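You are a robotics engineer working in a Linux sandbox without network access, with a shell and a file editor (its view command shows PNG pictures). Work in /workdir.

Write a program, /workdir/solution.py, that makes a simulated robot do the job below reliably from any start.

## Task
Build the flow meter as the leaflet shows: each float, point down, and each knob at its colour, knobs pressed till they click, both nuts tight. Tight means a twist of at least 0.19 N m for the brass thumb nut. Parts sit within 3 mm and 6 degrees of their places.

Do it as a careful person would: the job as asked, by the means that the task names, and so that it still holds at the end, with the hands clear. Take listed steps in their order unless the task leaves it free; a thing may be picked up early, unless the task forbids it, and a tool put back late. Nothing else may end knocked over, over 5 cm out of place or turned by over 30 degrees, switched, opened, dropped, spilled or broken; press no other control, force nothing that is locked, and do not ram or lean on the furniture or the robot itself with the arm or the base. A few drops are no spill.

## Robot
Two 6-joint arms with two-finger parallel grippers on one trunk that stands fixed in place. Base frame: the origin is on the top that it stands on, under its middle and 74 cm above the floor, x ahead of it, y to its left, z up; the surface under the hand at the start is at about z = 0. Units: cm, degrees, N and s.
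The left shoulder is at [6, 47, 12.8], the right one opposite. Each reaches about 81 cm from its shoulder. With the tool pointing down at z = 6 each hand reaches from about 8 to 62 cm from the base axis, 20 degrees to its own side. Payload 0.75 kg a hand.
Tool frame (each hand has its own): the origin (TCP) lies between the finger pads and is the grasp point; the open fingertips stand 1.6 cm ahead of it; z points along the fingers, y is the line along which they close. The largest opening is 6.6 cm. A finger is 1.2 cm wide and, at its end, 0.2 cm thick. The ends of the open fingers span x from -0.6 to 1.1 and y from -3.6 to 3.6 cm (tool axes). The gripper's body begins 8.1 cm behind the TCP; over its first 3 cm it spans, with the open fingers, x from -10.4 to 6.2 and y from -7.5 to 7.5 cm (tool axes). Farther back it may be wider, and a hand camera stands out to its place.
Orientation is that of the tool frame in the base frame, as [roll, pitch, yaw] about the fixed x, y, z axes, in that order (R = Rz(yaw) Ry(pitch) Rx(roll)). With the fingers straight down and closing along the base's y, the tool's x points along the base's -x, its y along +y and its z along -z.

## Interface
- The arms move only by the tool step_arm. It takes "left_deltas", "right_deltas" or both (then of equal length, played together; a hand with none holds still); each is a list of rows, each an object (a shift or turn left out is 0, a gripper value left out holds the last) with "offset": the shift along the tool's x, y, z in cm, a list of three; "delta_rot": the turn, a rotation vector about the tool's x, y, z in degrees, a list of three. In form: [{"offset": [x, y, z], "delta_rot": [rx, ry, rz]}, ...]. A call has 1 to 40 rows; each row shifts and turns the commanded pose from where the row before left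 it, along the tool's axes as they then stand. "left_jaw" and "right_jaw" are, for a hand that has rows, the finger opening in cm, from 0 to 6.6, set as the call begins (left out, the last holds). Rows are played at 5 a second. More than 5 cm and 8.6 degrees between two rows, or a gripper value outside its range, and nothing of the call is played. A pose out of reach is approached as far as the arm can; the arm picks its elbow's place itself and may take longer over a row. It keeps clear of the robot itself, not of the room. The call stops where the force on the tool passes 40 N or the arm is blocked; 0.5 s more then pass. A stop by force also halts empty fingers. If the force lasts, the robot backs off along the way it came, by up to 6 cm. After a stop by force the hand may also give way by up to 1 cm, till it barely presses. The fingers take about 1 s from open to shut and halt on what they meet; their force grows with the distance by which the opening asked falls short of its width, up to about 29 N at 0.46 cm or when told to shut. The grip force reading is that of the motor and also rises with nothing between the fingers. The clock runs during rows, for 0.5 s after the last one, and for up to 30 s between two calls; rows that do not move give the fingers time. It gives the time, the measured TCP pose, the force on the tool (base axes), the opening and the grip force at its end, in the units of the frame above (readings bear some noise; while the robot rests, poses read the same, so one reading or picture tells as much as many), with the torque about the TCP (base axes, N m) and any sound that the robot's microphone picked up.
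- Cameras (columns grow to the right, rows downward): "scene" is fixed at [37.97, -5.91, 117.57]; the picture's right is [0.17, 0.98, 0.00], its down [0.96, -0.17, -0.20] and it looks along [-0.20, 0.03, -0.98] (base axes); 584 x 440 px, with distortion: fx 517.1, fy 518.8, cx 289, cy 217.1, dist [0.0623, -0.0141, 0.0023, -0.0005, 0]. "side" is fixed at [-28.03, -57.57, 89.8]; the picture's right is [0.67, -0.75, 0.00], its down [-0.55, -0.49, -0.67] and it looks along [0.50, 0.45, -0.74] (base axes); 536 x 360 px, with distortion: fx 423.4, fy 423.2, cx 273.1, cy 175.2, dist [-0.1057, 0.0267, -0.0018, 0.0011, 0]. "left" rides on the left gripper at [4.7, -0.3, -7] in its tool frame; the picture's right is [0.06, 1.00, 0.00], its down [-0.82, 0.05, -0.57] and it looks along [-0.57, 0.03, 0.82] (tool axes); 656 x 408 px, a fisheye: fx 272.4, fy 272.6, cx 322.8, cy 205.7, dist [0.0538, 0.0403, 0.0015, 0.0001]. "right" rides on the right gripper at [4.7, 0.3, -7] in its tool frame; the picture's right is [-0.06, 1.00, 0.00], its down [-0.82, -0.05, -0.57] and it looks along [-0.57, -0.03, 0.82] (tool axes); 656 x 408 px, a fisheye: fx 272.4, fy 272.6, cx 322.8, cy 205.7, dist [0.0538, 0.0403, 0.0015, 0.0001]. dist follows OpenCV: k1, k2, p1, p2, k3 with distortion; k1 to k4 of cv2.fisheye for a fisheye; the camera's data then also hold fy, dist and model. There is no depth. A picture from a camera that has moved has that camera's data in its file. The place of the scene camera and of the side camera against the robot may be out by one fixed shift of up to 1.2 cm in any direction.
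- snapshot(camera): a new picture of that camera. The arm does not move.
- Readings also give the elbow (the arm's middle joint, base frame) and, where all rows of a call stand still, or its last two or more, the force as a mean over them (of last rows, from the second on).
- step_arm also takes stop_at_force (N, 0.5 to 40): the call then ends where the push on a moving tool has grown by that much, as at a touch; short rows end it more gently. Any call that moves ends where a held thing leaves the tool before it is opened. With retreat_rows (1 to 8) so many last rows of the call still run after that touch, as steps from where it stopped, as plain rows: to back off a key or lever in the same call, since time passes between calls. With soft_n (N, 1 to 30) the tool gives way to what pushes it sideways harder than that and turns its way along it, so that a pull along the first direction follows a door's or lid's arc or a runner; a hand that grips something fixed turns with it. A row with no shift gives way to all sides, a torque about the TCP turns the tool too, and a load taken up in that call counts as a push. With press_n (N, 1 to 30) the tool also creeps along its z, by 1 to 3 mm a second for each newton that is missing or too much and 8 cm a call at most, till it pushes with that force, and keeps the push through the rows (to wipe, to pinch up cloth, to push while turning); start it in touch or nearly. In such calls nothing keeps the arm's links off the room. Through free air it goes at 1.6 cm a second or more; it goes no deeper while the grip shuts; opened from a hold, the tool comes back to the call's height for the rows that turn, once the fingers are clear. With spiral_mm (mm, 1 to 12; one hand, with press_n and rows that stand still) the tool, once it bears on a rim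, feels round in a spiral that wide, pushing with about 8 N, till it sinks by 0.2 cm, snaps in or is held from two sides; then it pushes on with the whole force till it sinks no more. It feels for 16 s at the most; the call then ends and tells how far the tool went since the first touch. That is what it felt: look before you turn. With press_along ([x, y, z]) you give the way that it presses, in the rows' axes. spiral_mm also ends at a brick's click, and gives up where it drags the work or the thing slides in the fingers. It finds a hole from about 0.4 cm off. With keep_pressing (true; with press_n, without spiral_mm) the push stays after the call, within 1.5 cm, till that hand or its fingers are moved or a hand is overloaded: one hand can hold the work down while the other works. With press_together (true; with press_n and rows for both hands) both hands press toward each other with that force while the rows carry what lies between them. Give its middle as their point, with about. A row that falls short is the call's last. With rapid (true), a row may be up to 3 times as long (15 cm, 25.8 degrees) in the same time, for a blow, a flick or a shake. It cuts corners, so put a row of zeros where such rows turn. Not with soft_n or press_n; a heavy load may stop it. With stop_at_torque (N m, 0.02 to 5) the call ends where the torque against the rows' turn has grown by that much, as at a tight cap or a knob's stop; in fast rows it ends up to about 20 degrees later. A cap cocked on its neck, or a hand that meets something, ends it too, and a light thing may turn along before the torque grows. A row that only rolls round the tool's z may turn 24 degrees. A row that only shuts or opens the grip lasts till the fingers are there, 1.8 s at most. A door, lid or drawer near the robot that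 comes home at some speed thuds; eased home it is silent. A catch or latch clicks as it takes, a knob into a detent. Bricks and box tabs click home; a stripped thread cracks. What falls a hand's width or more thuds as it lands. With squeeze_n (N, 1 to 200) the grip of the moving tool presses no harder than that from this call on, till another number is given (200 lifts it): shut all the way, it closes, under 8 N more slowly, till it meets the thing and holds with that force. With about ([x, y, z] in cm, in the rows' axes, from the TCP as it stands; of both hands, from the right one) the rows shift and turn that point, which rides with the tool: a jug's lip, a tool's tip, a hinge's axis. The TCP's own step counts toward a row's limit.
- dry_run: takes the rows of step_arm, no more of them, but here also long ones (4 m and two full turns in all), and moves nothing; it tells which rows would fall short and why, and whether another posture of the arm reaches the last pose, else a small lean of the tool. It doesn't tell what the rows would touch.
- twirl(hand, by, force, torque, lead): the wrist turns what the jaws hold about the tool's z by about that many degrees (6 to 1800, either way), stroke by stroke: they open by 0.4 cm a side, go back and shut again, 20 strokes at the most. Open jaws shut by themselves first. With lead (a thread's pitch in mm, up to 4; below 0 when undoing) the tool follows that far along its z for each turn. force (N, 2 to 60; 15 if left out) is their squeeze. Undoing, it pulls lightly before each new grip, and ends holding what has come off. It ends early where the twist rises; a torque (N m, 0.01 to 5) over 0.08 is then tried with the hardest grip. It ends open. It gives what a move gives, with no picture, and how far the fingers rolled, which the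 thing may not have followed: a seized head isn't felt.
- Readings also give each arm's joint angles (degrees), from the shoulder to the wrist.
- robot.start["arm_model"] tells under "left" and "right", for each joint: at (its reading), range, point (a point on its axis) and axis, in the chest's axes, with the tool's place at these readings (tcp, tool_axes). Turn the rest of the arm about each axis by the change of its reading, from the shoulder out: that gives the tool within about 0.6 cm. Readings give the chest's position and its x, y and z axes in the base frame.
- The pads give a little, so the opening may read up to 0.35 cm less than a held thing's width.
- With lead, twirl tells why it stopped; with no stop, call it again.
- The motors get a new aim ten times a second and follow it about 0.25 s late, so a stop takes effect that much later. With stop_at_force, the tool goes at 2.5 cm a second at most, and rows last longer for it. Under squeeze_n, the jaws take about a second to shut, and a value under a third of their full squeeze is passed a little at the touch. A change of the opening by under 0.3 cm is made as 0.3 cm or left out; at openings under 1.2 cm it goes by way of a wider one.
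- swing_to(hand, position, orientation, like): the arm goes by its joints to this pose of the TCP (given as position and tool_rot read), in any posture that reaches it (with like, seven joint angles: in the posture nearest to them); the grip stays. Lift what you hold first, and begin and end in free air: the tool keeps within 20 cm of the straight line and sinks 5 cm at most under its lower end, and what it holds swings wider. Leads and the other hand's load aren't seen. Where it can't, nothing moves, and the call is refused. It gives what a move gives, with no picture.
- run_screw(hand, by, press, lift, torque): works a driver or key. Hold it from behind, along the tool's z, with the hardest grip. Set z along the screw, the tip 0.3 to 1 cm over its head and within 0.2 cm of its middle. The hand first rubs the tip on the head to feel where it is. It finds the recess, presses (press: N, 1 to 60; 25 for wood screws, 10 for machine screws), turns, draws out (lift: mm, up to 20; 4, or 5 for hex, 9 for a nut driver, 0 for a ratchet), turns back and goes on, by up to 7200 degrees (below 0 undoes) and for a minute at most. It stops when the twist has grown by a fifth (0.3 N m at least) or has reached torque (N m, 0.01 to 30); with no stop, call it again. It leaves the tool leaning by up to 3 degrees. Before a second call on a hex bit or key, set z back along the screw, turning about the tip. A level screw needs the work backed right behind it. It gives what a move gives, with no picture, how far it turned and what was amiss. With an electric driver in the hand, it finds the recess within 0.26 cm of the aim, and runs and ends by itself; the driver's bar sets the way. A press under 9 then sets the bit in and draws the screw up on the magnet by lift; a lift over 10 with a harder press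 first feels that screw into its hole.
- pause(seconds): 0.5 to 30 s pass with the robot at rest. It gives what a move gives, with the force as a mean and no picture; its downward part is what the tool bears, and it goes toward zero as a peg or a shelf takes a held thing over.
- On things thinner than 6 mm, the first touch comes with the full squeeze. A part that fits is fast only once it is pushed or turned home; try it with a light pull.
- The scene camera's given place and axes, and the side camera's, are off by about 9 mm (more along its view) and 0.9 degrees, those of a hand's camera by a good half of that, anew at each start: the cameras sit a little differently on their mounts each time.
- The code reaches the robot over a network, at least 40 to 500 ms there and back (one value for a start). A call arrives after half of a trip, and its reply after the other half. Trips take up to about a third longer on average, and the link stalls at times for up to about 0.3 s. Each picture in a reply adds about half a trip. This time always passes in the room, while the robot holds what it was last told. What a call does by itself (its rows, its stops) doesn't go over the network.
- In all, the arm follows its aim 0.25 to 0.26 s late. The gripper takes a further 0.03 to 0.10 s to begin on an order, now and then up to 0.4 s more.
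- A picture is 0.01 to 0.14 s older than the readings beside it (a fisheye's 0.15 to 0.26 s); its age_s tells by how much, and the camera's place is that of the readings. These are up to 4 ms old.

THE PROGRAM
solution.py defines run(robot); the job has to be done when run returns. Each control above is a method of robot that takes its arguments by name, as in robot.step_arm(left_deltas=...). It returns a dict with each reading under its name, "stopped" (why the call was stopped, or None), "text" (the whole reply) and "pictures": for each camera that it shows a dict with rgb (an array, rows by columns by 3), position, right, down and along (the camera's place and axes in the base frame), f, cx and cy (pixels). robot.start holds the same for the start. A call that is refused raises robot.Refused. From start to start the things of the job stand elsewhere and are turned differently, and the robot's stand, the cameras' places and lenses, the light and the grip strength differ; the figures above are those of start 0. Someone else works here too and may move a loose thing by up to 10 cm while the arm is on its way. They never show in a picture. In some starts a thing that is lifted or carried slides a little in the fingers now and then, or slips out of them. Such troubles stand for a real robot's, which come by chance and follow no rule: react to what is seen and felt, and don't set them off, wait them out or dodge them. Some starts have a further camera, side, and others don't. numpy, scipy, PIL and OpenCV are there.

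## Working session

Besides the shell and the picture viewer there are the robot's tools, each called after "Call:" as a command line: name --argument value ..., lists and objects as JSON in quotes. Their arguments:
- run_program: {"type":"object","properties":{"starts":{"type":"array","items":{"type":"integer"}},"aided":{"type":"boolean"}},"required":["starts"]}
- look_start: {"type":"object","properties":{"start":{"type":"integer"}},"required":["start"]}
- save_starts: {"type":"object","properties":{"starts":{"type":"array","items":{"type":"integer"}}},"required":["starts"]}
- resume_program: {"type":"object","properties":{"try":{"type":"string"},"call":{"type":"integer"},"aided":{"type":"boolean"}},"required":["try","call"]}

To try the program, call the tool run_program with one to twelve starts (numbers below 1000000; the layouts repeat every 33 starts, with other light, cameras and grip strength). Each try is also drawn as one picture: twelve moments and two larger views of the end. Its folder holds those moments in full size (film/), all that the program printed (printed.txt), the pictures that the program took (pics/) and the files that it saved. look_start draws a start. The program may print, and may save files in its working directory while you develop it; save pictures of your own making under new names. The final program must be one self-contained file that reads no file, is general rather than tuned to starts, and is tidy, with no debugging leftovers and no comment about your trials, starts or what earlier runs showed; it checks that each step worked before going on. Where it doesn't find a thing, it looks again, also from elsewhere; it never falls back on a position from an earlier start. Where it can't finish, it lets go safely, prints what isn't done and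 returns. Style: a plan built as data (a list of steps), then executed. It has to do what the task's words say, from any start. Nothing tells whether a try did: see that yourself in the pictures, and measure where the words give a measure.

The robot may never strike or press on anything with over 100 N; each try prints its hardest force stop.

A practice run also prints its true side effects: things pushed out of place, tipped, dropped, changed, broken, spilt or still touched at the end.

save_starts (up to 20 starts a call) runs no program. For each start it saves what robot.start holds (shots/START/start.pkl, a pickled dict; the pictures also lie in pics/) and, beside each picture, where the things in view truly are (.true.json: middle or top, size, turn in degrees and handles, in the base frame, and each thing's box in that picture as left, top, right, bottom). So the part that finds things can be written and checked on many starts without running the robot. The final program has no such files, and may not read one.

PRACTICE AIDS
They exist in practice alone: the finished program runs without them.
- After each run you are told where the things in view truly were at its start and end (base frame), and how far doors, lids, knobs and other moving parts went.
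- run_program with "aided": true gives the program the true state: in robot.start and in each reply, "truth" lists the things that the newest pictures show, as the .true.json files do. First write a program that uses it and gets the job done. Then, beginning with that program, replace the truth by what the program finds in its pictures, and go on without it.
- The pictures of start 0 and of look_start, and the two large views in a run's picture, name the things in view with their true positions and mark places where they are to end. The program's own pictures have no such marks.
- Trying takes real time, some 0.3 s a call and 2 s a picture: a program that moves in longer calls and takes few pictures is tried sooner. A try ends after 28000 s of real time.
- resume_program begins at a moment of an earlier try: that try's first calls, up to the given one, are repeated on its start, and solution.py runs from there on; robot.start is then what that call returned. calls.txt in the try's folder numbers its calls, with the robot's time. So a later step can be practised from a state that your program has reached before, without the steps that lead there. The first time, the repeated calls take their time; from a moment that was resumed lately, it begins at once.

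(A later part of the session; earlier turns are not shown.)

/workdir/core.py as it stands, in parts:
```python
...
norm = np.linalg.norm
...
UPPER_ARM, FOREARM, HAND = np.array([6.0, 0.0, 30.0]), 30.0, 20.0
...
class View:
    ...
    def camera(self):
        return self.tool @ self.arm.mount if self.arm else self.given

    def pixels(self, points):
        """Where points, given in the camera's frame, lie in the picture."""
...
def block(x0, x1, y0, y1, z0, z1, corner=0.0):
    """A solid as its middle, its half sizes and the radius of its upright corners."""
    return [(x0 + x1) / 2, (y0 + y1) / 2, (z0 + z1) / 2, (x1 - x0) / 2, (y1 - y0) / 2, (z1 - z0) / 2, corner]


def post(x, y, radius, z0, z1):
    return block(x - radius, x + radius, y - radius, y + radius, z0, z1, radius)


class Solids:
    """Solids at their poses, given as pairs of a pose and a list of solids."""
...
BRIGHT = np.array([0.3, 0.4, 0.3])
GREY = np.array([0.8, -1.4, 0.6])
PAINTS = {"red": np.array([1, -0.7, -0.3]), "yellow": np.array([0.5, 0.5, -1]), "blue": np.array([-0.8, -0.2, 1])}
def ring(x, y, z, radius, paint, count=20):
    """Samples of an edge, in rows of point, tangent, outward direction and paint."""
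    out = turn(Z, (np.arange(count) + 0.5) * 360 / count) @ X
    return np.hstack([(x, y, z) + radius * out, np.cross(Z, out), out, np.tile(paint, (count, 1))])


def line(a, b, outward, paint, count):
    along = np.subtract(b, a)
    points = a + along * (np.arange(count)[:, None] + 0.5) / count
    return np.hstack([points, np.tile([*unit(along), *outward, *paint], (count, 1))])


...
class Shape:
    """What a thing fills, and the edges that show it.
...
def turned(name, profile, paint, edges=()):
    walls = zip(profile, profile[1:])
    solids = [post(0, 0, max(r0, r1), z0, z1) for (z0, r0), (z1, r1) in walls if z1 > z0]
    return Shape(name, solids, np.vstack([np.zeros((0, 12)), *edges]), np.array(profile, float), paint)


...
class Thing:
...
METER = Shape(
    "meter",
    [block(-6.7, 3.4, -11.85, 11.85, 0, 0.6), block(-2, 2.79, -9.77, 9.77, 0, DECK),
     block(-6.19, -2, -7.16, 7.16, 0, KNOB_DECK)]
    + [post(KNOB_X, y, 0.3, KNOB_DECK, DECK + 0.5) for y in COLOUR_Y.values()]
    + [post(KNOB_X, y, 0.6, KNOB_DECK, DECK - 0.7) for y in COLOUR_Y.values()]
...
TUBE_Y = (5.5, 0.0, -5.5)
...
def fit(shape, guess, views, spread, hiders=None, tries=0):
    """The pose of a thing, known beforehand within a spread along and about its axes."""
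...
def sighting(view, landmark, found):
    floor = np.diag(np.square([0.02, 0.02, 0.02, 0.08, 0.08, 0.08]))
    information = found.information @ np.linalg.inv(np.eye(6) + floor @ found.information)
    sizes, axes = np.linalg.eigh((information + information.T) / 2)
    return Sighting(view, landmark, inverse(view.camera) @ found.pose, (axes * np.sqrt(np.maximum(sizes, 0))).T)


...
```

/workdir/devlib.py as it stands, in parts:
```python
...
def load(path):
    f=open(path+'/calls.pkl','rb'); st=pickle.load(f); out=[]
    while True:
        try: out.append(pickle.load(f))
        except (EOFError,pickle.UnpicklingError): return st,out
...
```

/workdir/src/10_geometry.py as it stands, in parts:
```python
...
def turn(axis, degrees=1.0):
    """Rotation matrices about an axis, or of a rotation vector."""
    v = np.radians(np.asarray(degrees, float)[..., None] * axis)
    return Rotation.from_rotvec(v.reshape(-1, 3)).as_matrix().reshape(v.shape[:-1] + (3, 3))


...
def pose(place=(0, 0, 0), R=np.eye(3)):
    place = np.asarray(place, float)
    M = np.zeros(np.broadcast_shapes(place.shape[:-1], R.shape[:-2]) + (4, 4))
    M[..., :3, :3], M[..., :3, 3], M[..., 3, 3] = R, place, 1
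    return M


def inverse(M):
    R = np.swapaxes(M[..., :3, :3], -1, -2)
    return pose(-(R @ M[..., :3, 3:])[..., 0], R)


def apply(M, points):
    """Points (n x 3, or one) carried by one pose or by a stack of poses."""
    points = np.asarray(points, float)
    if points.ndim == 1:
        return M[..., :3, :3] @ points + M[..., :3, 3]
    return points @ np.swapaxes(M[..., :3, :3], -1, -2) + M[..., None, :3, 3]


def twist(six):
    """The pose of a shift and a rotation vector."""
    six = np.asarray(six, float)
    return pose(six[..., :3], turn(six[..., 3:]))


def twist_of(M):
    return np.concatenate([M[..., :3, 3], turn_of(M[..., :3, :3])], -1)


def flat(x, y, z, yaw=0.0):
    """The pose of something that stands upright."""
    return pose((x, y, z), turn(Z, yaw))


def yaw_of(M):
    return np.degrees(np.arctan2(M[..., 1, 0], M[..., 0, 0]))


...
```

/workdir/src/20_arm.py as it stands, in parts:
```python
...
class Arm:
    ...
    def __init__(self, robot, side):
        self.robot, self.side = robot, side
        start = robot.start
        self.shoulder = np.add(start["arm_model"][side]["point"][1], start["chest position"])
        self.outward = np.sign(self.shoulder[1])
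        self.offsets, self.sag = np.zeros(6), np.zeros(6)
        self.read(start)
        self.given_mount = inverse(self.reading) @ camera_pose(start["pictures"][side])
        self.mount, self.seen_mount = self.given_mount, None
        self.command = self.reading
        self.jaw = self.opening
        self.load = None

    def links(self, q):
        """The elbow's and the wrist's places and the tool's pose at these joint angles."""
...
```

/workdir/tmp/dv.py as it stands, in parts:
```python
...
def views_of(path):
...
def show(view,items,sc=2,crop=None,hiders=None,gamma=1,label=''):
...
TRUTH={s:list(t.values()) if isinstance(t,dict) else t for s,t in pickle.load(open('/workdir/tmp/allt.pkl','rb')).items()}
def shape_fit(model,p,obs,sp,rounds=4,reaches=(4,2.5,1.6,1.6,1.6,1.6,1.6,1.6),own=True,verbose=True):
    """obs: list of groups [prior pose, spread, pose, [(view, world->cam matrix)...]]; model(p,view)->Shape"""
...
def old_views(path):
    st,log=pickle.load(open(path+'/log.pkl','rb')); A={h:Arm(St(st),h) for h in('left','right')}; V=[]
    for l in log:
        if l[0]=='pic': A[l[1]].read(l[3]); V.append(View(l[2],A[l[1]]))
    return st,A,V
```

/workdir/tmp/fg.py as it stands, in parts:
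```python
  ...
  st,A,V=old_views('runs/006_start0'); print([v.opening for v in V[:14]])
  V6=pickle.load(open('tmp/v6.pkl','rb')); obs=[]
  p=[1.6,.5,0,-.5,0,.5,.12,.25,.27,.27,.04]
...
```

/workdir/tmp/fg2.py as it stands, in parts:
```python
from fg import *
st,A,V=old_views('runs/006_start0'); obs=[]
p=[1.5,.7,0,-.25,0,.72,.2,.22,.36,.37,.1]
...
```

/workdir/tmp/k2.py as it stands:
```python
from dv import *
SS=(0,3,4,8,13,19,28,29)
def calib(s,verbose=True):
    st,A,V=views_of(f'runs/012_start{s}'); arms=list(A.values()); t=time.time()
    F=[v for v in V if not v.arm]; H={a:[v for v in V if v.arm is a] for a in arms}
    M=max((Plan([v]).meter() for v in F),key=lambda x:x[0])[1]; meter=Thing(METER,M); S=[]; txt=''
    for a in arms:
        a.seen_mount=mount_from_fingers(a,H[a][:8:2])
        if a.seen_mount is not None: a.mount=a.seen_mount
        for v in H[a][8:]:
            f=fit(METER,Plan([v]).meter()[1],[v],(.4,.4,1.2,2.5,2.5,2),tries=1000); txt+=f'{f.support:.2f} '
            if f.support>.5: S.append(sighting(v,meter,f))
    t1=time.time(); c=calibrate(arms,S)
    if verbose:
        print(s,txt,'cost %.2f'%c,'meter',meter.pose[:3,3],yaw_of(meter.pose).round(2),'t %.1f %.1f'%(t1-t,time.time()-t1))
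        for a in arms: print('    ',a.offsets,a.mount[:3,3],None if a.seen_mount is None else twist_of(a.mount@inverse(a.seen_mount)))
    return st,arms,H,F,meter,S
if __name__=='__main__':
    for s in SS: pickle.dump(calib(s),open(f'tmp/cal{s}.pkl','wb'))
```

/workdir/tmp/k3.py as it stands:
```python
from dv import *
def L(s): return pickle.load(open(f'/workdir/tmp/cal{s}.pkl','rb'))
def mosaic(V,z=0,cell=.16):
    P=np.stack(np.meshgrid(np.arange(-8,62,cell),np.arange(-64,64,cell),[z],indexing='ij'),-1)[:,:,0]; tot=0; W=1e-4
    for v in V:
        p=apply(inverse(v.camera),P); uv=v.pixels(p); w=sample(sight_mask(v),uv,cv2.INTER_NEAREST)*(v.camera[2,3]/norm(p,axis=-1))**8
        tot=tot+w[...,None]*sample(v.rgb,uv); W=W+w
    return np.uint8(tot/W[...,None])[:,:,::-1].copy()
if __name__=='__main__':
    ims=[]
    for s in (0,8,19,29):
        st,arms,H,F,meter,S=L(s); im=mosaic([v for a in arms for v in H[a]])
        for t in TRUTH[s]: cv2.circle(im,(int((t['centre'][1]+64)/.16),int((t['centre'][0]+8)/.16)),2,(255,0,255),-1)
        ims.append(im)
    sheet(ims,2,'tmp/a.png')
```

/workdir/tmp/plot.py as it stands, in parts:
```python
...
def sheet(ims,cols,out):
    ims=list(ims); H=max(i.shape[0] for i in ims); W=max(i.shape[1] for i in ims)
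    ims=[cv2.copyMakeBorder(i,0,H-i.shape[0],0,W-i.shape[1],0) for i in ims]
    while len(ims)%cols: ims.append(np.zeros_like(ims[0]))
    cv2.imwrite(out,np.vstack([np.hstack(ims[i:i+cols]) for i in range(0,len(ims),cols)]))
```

```bash
cd /workdir && cat > tmp/s3.py <<'E'
from k3 import *
def T(s,n): return [t for t in TRUTH[s] if n in t['name']]
def slab(p,z,paint,ny=22,nx=12):
    x0,x1,y=p; return [line((x,-y+.8,z),(x,y-.8,z),s*X,paint,ny) for x,s in((x0,-1),(x1,1))]+[line((x0+.8,s*y,z),(x1-.8,s*y,z),s*Y,paint,nx) for s in(1,-1)]
RT=2.3
def trk(p,v): return Shape('r',[block(p[0],p[1],-p[2],p[2],0,RT)],np.vstack(slab(p[:3],RT,GREY+BRIGHT)+[ring(p[3],k*5.5,RT,p[4],-BRIGHT,14) for k in(-1,0,1)]))
def srk(p,v): return Shape('r',[block(p[0],p[1],-p[2],p[2],0,RT)],np.vstack(slab(p[:3],RT,GREY+BRIGHT)+[ring(p[3],k*4.4,RT,p[4],-BRIGHT,14) for k in(-1,0,1)]+[ring(0,k*8.8,p[5],r,sg*BRIGHT,12) for k in(-1,1) for r,sg in((.65,1),(p[6],-1))]))
PT=[-7.79,2.23,8.19,-5.79,.69]; PS=[-5.03,5.03,10.41,-3.23,.7,9.17,.3]
O={trk:[],srk:[]}; DD={}
for s in (0,3,4,8,13,19,28,29):
    st,arms,H,F,meter,S=L(s); 
    t=T(s,'tube'); A=flat(*np.mean([x['centre'][:2] for x in t],0),0,t[0]['yaw']+90); t=T(s,'sleeve'); B=flat(*np.mean([x['centre'][:2] for x in t],0),0,t[0]['yaw']+90)
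    fl=[(flat(*t['centre']),[post(0,0,.7,-1.1,1.1)]) for t in T(s,'float')]
    hid=Solids([(meter.pose,METER.solids),(B,[block(3.6,4,-7,7,0,10)]+[post(0,y,.6,0,8.5) for y in(8.8,-8.8)]),(A,[post(0,y,1,0,9.6) for y in TUBE_Y])]+fl); R=[]
    for m,p,P in((trk,PT,A),(srk,PS,B)):
        for a in arms:
            for v in H[a]:
                if norm(v.camera[:2,3]-P[:2,3])>28: continue
                f=fit(m(p,v),P,[v],[.5,.5,.4,.7,.7,1],hid,500)
                if f.count>50 and f.support>.6: o=[P,[1,1,1,2,2,2],f.pose,[(v,inverse(v.camera))],hid]; O[m].append(o); R.append((m,v,o,P))
    DD[s]=(arms,meter,S,R)
P={m:shape_fit(m,p,O[m],[.2]*len(p),4,(2,2,1.6,1.6)) for m,p in((trk,PT),(srk,PS))}
out={}
for s,(arms,meter,S,R) in DD.items():
    LM={}
    for m,v,o,P0 in R:
        sh=m(P[m],v); f=fit(sh,o[2],[v],[1,1,1,2,2,2],o[4]); S.append(sighting(v,LM.setdefault(m,Thing(sh,P0)),f))
    out[s]=(arms,S); print(s,len(S),end='; ')
pickle.dump(out,open('tmp/s3.pkl','wb'))
E
python3 tmp/s3.py
cat > tmp/s4.py <<'E'
from dv import *
D=pickle.load(open('tmp/s3.pkl','rb'))
def tau(a,q):
    def U(q):
        e,w,t=a.links(q); return 9.81/100*(0.8*(e[...,2]+a.shoulder[2])/2+0.9*(e[...,2]+w[...,2])/2+0.8*apply(t,[-1.5,0,-11])[...,2])
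    return np.stack([-(U(q+np.eye(6)[j]*1e-2)-U(q))/np.radians(1e-2) for j in range(6)],-1)
def fk(a,q,x):
    q=q.T; T=pose(a.shoulder+x[0:3],turn(np.r_[x[3:5],0]))@pose(R=turn(Z,q[0]))@twist([x[5],x[6],0,x[7],0,0])@pose(R=turn(Y,q[1]))@pose(UPPER_ARM*(1+x[8]/30),turn(np.array([x[9],0,x[10]])))@pose(R=turn(Y,q[2]-90))
    return T@pose([30+x[11],0,x[12]],turn(Z,x[13]))@pose(R=turn(X,q[3])@turn(Y,q[4])@turn(X,q[5])@turn(Y,90))@pose([0,0,20.])
SETS={'none':[], 'shoulder':[0,1,2],'tilt':[3,4],'sh+tilt':[0,1,2,3,4],'len':[5,8,11,12],'skew':[6,7,9,10,13],'comp':[15,16,17,18],'gain':[20,21,22,23,24,25],'lash':[26,27,28,29,30,31],'all':list(range(32))}
def run(s,free,verbose=False):
    arms,S=D[s]; LM=list(dict.fromkeys(x.landmark for x in S)); G=[[x for x in S if x.view.arm is a] for a in arms]; n=12+len(free)
    pre=[]
    for a,g in zip(arms,G):
        Q=np.array([x.view.read_joints for x in g]); pre.append((Q,tau(a,Q),np.array([x.pose for x in g]),np.array([x.weights for x in g]),[LM.index(x.landmark) for x in g],np.array([x.view.sg for x in g])))
    def res(v):
        pl=v[2*n:].reshape(-1,4); r=[pl[:,2]/.1]+[np.r_[(p[:2]-l.pose[:2,3])/.03,(p[3]-yaw_of(l.pose))/.3] for p,l in zip(pl[1:],LM[1:]) if TR]; B=np.array([flat(*p) for p in pl])
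        for a,(Q,TA,M,W,I,SG),h in zip(arms,pre,v[:2*n].reshape(2,n)):
            x=np.zeros(32); x[free]=h[12:]; m=a.given_mount@twist(h[6:12])
            C=fk(a,Q+h[:6]+x[14:20]*TA/3+x[20:26]*(Q-Q.mean(0))/50+x[26:32]*SG,x)@m
            r+=[(W@twist_of(inverse(C@M)@B[I])[...,None]).ravel(),h[:6]/3,twist_of(inverse(a.seen_mount)@m)/[.08,.08,.08,.4,.4,.4],h[12:]/.6]
        return np.concatenate(r)
    x0=np.concatenate([np.r_[a.offsets,twist_of(inverse(a.given_mount)@a.mount),np.zeros(len(free))] for a in arms]+[[*l.pose[:3,3],yaw_of(l.pose)] for l in LM])
    r=least_squares(res,x0,loss='soft_l1',f_scale=2,max_nfev=12)
    if verbose: print(s,r.x[12:n],r.x[n+12:2*n],r.x[2*n:].reshape(-1,4)[:,2],r.x[2*n:2*n+4])
    return r.cost/len(S)
for s,(arms,S) in D.items():
    st,A,V=views_of(f'runs/012_start{s}')
    for x in S:
        W=[v for v in V if v.arm and v.arm.side==x.view.arm.side]; i=[v.call for v in W].index(x.view.call); x.view.sg=np.sign(W[i].read_joints-W[max(i-1,0)].read_joints)
TR=1
if __name__=='__main__':
    for k,f in SETS.items(): print(k,np.array([run(s,f) for s in D]))
E
python3 tmp/s4.py
```

```text
rms 0.144 support 0.93 
p  [-7.837, 2.181, 8.208, -5.842, 0.684] 
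sd [0.027, 0.028, 0.003, 0.027, 0.001]
rms 0.199 support 0.87 
p  [-5.037, 4.993, 10.421, -3.235, 0.702, 9.239, 0.31] 
sd [0.005, 0.009, 0.003, 0.006, 0.001, 0.007, 0.001]
0 28; 3 25; 4 29; 8 26; 13 26; 19 28; 28 27; 29 22; none [4.5  3.35 2.01 7.06 1.7  5.64 1.86 4.01]
shoulder [1.02 1.6  0.92 2.47 0.95 1.45 0.92 2.83]
tilt [4.15 2.48 1.55 4.93 1.61 5.27 1.6  3.47]
sh+tilt [0.85 2.15 0.74 2.02 0.85 1.4  0.6  2.75]
len [4.24 2.82 1.8  3.71 1.45 3.92 1.74 3.45]
skew [4.13 2.32 1.63 5.41 1.55 5.4  1.67 4.13]
comp [4.38 2.9  1.83 6.28 1.6  4.57 1.79 4.41]
gain [4.08 2.23 1.36 6.35 1.24 4.7  1.69 3.3 ]
lash [4.32 3.04 1.9  5.5  1.58 4.64 1.77 3.67]
all [0.42 1.11 0.4  5.4  0.54 2.27 0.39 2.46]
```

```bash
cd /workdir && python3 - <<'E'
import sys; sys.path.insert(0,'tmp')
import s4
from s4 import *
for s in D: run(s,[0,1,2],True)
print()
for s in D: print(round(run(s,[0,1,2,3,4,15,16,18],True),2))
s4.TR=0
for k in ('none','shoulder','sh+tilt','comp','len'): print(k,np.array([run(s,SETS[k]) for s in D]))
st=pickle.load(open('shots/0/start.pkl','rb')); print(st['arm_model']['left'])
E
```

```text
0 [-0.72 -0.1  -0.03] [-0.62  0.21  0.03] [-0.    0.06 -0.08] [31.97  0.06 -0.   -0.15]
3 [-0.19 -0.13  0.05] [0.13 0.29 0.24] [-0.03  0.13 -0.09] [32.03  0.01 -0.03  0.  ]
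4 [0.16 0.2  0.15] [0.24 0.16 0.09] [ 0.02  0.05 -0.08] [31.98  0.02  0.02 -0.  ]
8 [ 0.24 -0.45 -0.01] [-0.25  0.41  0.07] [-0.03  0.04 -0.03] [22.1   0.03 -0.03 -0.06]
13 [ 0.24  0.16 -0.  ] [-0.21 -0.05  0.21] [-0.01  0.05 -0.04] [26.96  5.01 -0.01 -0.02]
19 [ 0.7  -0.03  0.13] [ 0.54  0.45 -0.02] [-0.04  0.08 -0.04] [31.99 10.02 -0.04  0.  ]
28 [-0.5  -0.12 -0.04] [ 0.21 -0.24  0.12] [-0.03 -0.02  0.05] [31.97 -0.04 -0.03  0.05]
29 [-0.39  0.22  0.09] [0.16 0.17 0.04] [-0.03  0.01 -0.07] [32.   15.1  -0.03 -0.6 ]

0 [-0.85 -0.14  0.03 -0.11  0.15  0.04  0.02 -0.03] [-0.62  0.16  0.15 -0.1   0.05 -0.    0.    0.01] [ 0.01  0.02 -0.06] [31.94  0.05  0.01 -0.05]
0.75
3 [-0.09 -0.14  0.22  0.06  0.72  0.    0.14  0.29] [ 0.14  0.31  0.25 -0.28 -0.02  0.03  0.01 -0.02] [ 0.01  0.   -0.02] [32.02  0.    0.01  0.05]
1.2
4 [ 0.16  0.22  0.18 -0.11  0.01 -0.03  0.02 -0.39] [ 0.18  0.15  0.11 -0.21 -0.23 -0.06 -0.16  0.03] [ 0.02  0.01 -0.04] [31.98  0.02  0.02  0.01]
0.69
8 [ 0.29 -0.4  -0.04 -0.11  0.3  -0.03 -0.01  0.02] [-0.02  0.23 -0.02 -0.08  0.09 -0.07 -0.01  0.04] [ 0.04  0.04 -0.06] [21.81  0.02  0.04  0.19]
2.61
13 [ 0.3   0.18  0.08 -0.11  0.35  0.    0.05 -0.15] [-0.19 -0.06  0.25 -0.05  0.04 -0.01 -0.07  0.04] [ 0.01  0.   -0.03] [26.96  5.01  0.01 -0.01]
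0.85
19 [ 0.94  0.05  0.16 -0.07  0.28  0.02  0.01 -0.08] [ 0.54  0.44  0.09 -0.22  0.05 -0.09 -0.12 -0.05] [-0.02  0.04 -0.05] [32.1  10.04 -0.02 -0.09]
1.72
28 [-0.44 -0.08  0.   -0.11  0.16  0.02  0.01 -0.01] [ 0.23 -0.24  0.14  0.15  0.34  0.   -0.02 -0.02] [-0.01 -0.   -0.02] [31.94 -0.03 -0.01 -0.01]
0.64
29 [-0.4   0.17  0.07 -0.04  0.1   0.05 -0.03 -0.04] [ 0.11  0.11  0.1  -0.04  0.03  0.11 -0.15 -0.  ] [-0.05 -0.01 -0.05] [32.01 15.08 -0.05 -0.55]
2.47
none [1.38 2.51 0.89 9.13 1.24 2.85 0.96 1.8 ]
shoulder [0.78 1.51 0.85 2.54 0.92 1.43 0.88 1.79]
sh+tilt [0.6  1.13 0.66 2.06 0.83 1.26 0.56 2.53]
comp [1.04 2.18 0.84 4.33 1.13 1.88 0.94 2.11]
len [0.85 2.02 0.84 4.57 0.92 1.62 0.89 2.68]
{'at': [61.71, 29.64, 0.0, 37.66, 0.08, 114.12, 61.28], 'range': [[-175.0, 175.0], [-104.0, 70.0], [0.0, 0.0], [2.0, 178.0], [-175.0, 175.0], [-105.0, 126.0], [-175.0, 175.0]], 'point': [[6.0, 47.0, -4.8], [6.0, 47.0, 0.0], [6.0, 47.0, 0.0], [15.48, 29.38, 23.13], [24.23, 13.13, 30.85], [28.6, 5.01, 34.71], [28.47, 5.23, 24.24]], 'axis': [[0.0, 0.0, -1.0], [0.8806, 0.4739, 0.0], [0.0, 0.0, 0.0], [0.8806, 0.4739, 0.0], [-0.4372, 0.8124, -0.3859], [0.8808, 0.4734, -0.0013], [0.0129, -0.0212, 0.9997]], 'slides': [False, False, False, False, False, False, False], 'tcp': [28.35, 5.43, 14.74], 'tool_axes': [[-0.9999, 0.0071, 0.0123], [0.0074, 0.9998, 0.0211], [-0.0121, 0.0212, -0.9997]]}
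```

```bash
cd /workdir
cat > tmp/s5.py <<'E'
from dv import *
st,A,V=old_views('runs/006_start0'); d=pickle.load(open('tmp/v6.pkl','rb'))
for v,x in zip(V,d): v.arm.mount=x[2]; v.C=x[1]
def prof(name,f,paint,edges=lambda p:()): return lambda p,v: turned(name,f(p),paint,edges(p))
J=[('float',prof('f',lambda p:[(0,p[0]),(p[1],.65),(2.2,.65)],PAINTS['blue']),[.28,.62],(28.8,37),[20,21,22,23]),
('knob',prof('k',lambda p:[(0,p[1]),(1.8-p[0],p[1]),(1.8,p[1]-p[0])],PAINTS['blue']),[.1,1],(20.6,31.7),[20,21,22,23]),
('stopper',prof('s',lambda p:[(0,p[0]),(p[1],p[0]),(p[1],1.15),(p[2],1.15),(p[2],p[3]),(3.6,p[4]),(4.6,p[5])],GREY+BRIGHT),[.7,1,1.9,.36,.38,.33],(23.2,-2.4),[34,35,36]),
('nut',prof('n',lambda p:[(0,p[0]),(p[1],p[0]),(p[1],p[3]),(1.4,p[3])],PAINTS['yellow'],lambda p:[ring(0,0,1.4,p[2],-BRIGHT,12)]),[.6,.4,.33,1],None,[39,40])]
ims=[]
for n,m,p,xy,I in J:
    obs=[]
    if xy is None:
        import lib0
        g=np.stack(np.meshgrid(np.arange(15,40,.1),np.arange(-60,-40,.1),[1.]),-1).reshape(-1,3); e=sum(norm(V[i].pixels(apply(inverse(V[i].C),g))-u,axis=1) for i,u in((39,(288,237)),(40,(256,140)))); xy=g[e.argmin()][:2]
    for i in I:
        v=V[i]; G=flat(*xy,0); f=fit(m(p,v),v.camera@inverse(v.C)@G,[v],[.5,.5,.2,.3,.3,0],tries=2000); obs.append([G,[1,1,.5,.3,.3,0],v.C@inverse(v.camera)@f.pose,[(v,inverse(v.C))]])
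    p=shape_fit(m,p,obs,[.2]*len(p),6,(4,3,3,2,2,2)); print(n,[o[2][:3,3] for o in obs])
    for o in obs[-3:]: v=o[3][0][0]; ims.append(show(v,[(m(p,v),v.camera@inverse(v.C)@o[2])],3,(90,100),gamma=.7))
sheet(ims,6,'tmp/a.png')
E
python3 tmp/s5.py
```

```text
rms 0.307 support 0.82 
p  [0.239, 0.537] 
sd [0.013, 0.015]
float [array([30.2 , 37.18, -0.58]), array([29.96, 37.11, -0.22]), array([30.08, 37.1 , -0.27]), array([30.03, 37.1 , -0.17])]
rms 0.173 support 0.94 
p  [0.138, 0.993] 
sd [0.01, 0.005]
knob [array([21.45, 31.68, -0.1 ]), array([21.35, 31.7 , -0.03]), array([21.34, 31.67, -0.02]), array([21.36, 31.69,  0.01])]
rms 0.242 support 0.85 
p  [0.663, 0.861, 1.728, 0.413, 0.439, 0.328] 
sd [0.008, 0.014, 0.01, 0.017, 0.007, 0.006]
stopper [array([23.65, -2.6 ,  0.03]), array([23.69, -2.56, -0.14]), array([23.78, -2.59, -0.17])]
rms 0.263 support 0.84 
p  [0.568, 0.449, 0.32, 0.947] 
sd [0.014, 0.011, 0.005, 0.008]
nut [array([ 32.3 , -49.71,  -0.16]), array([ 32.29, -49.67,  -0.15])]
```

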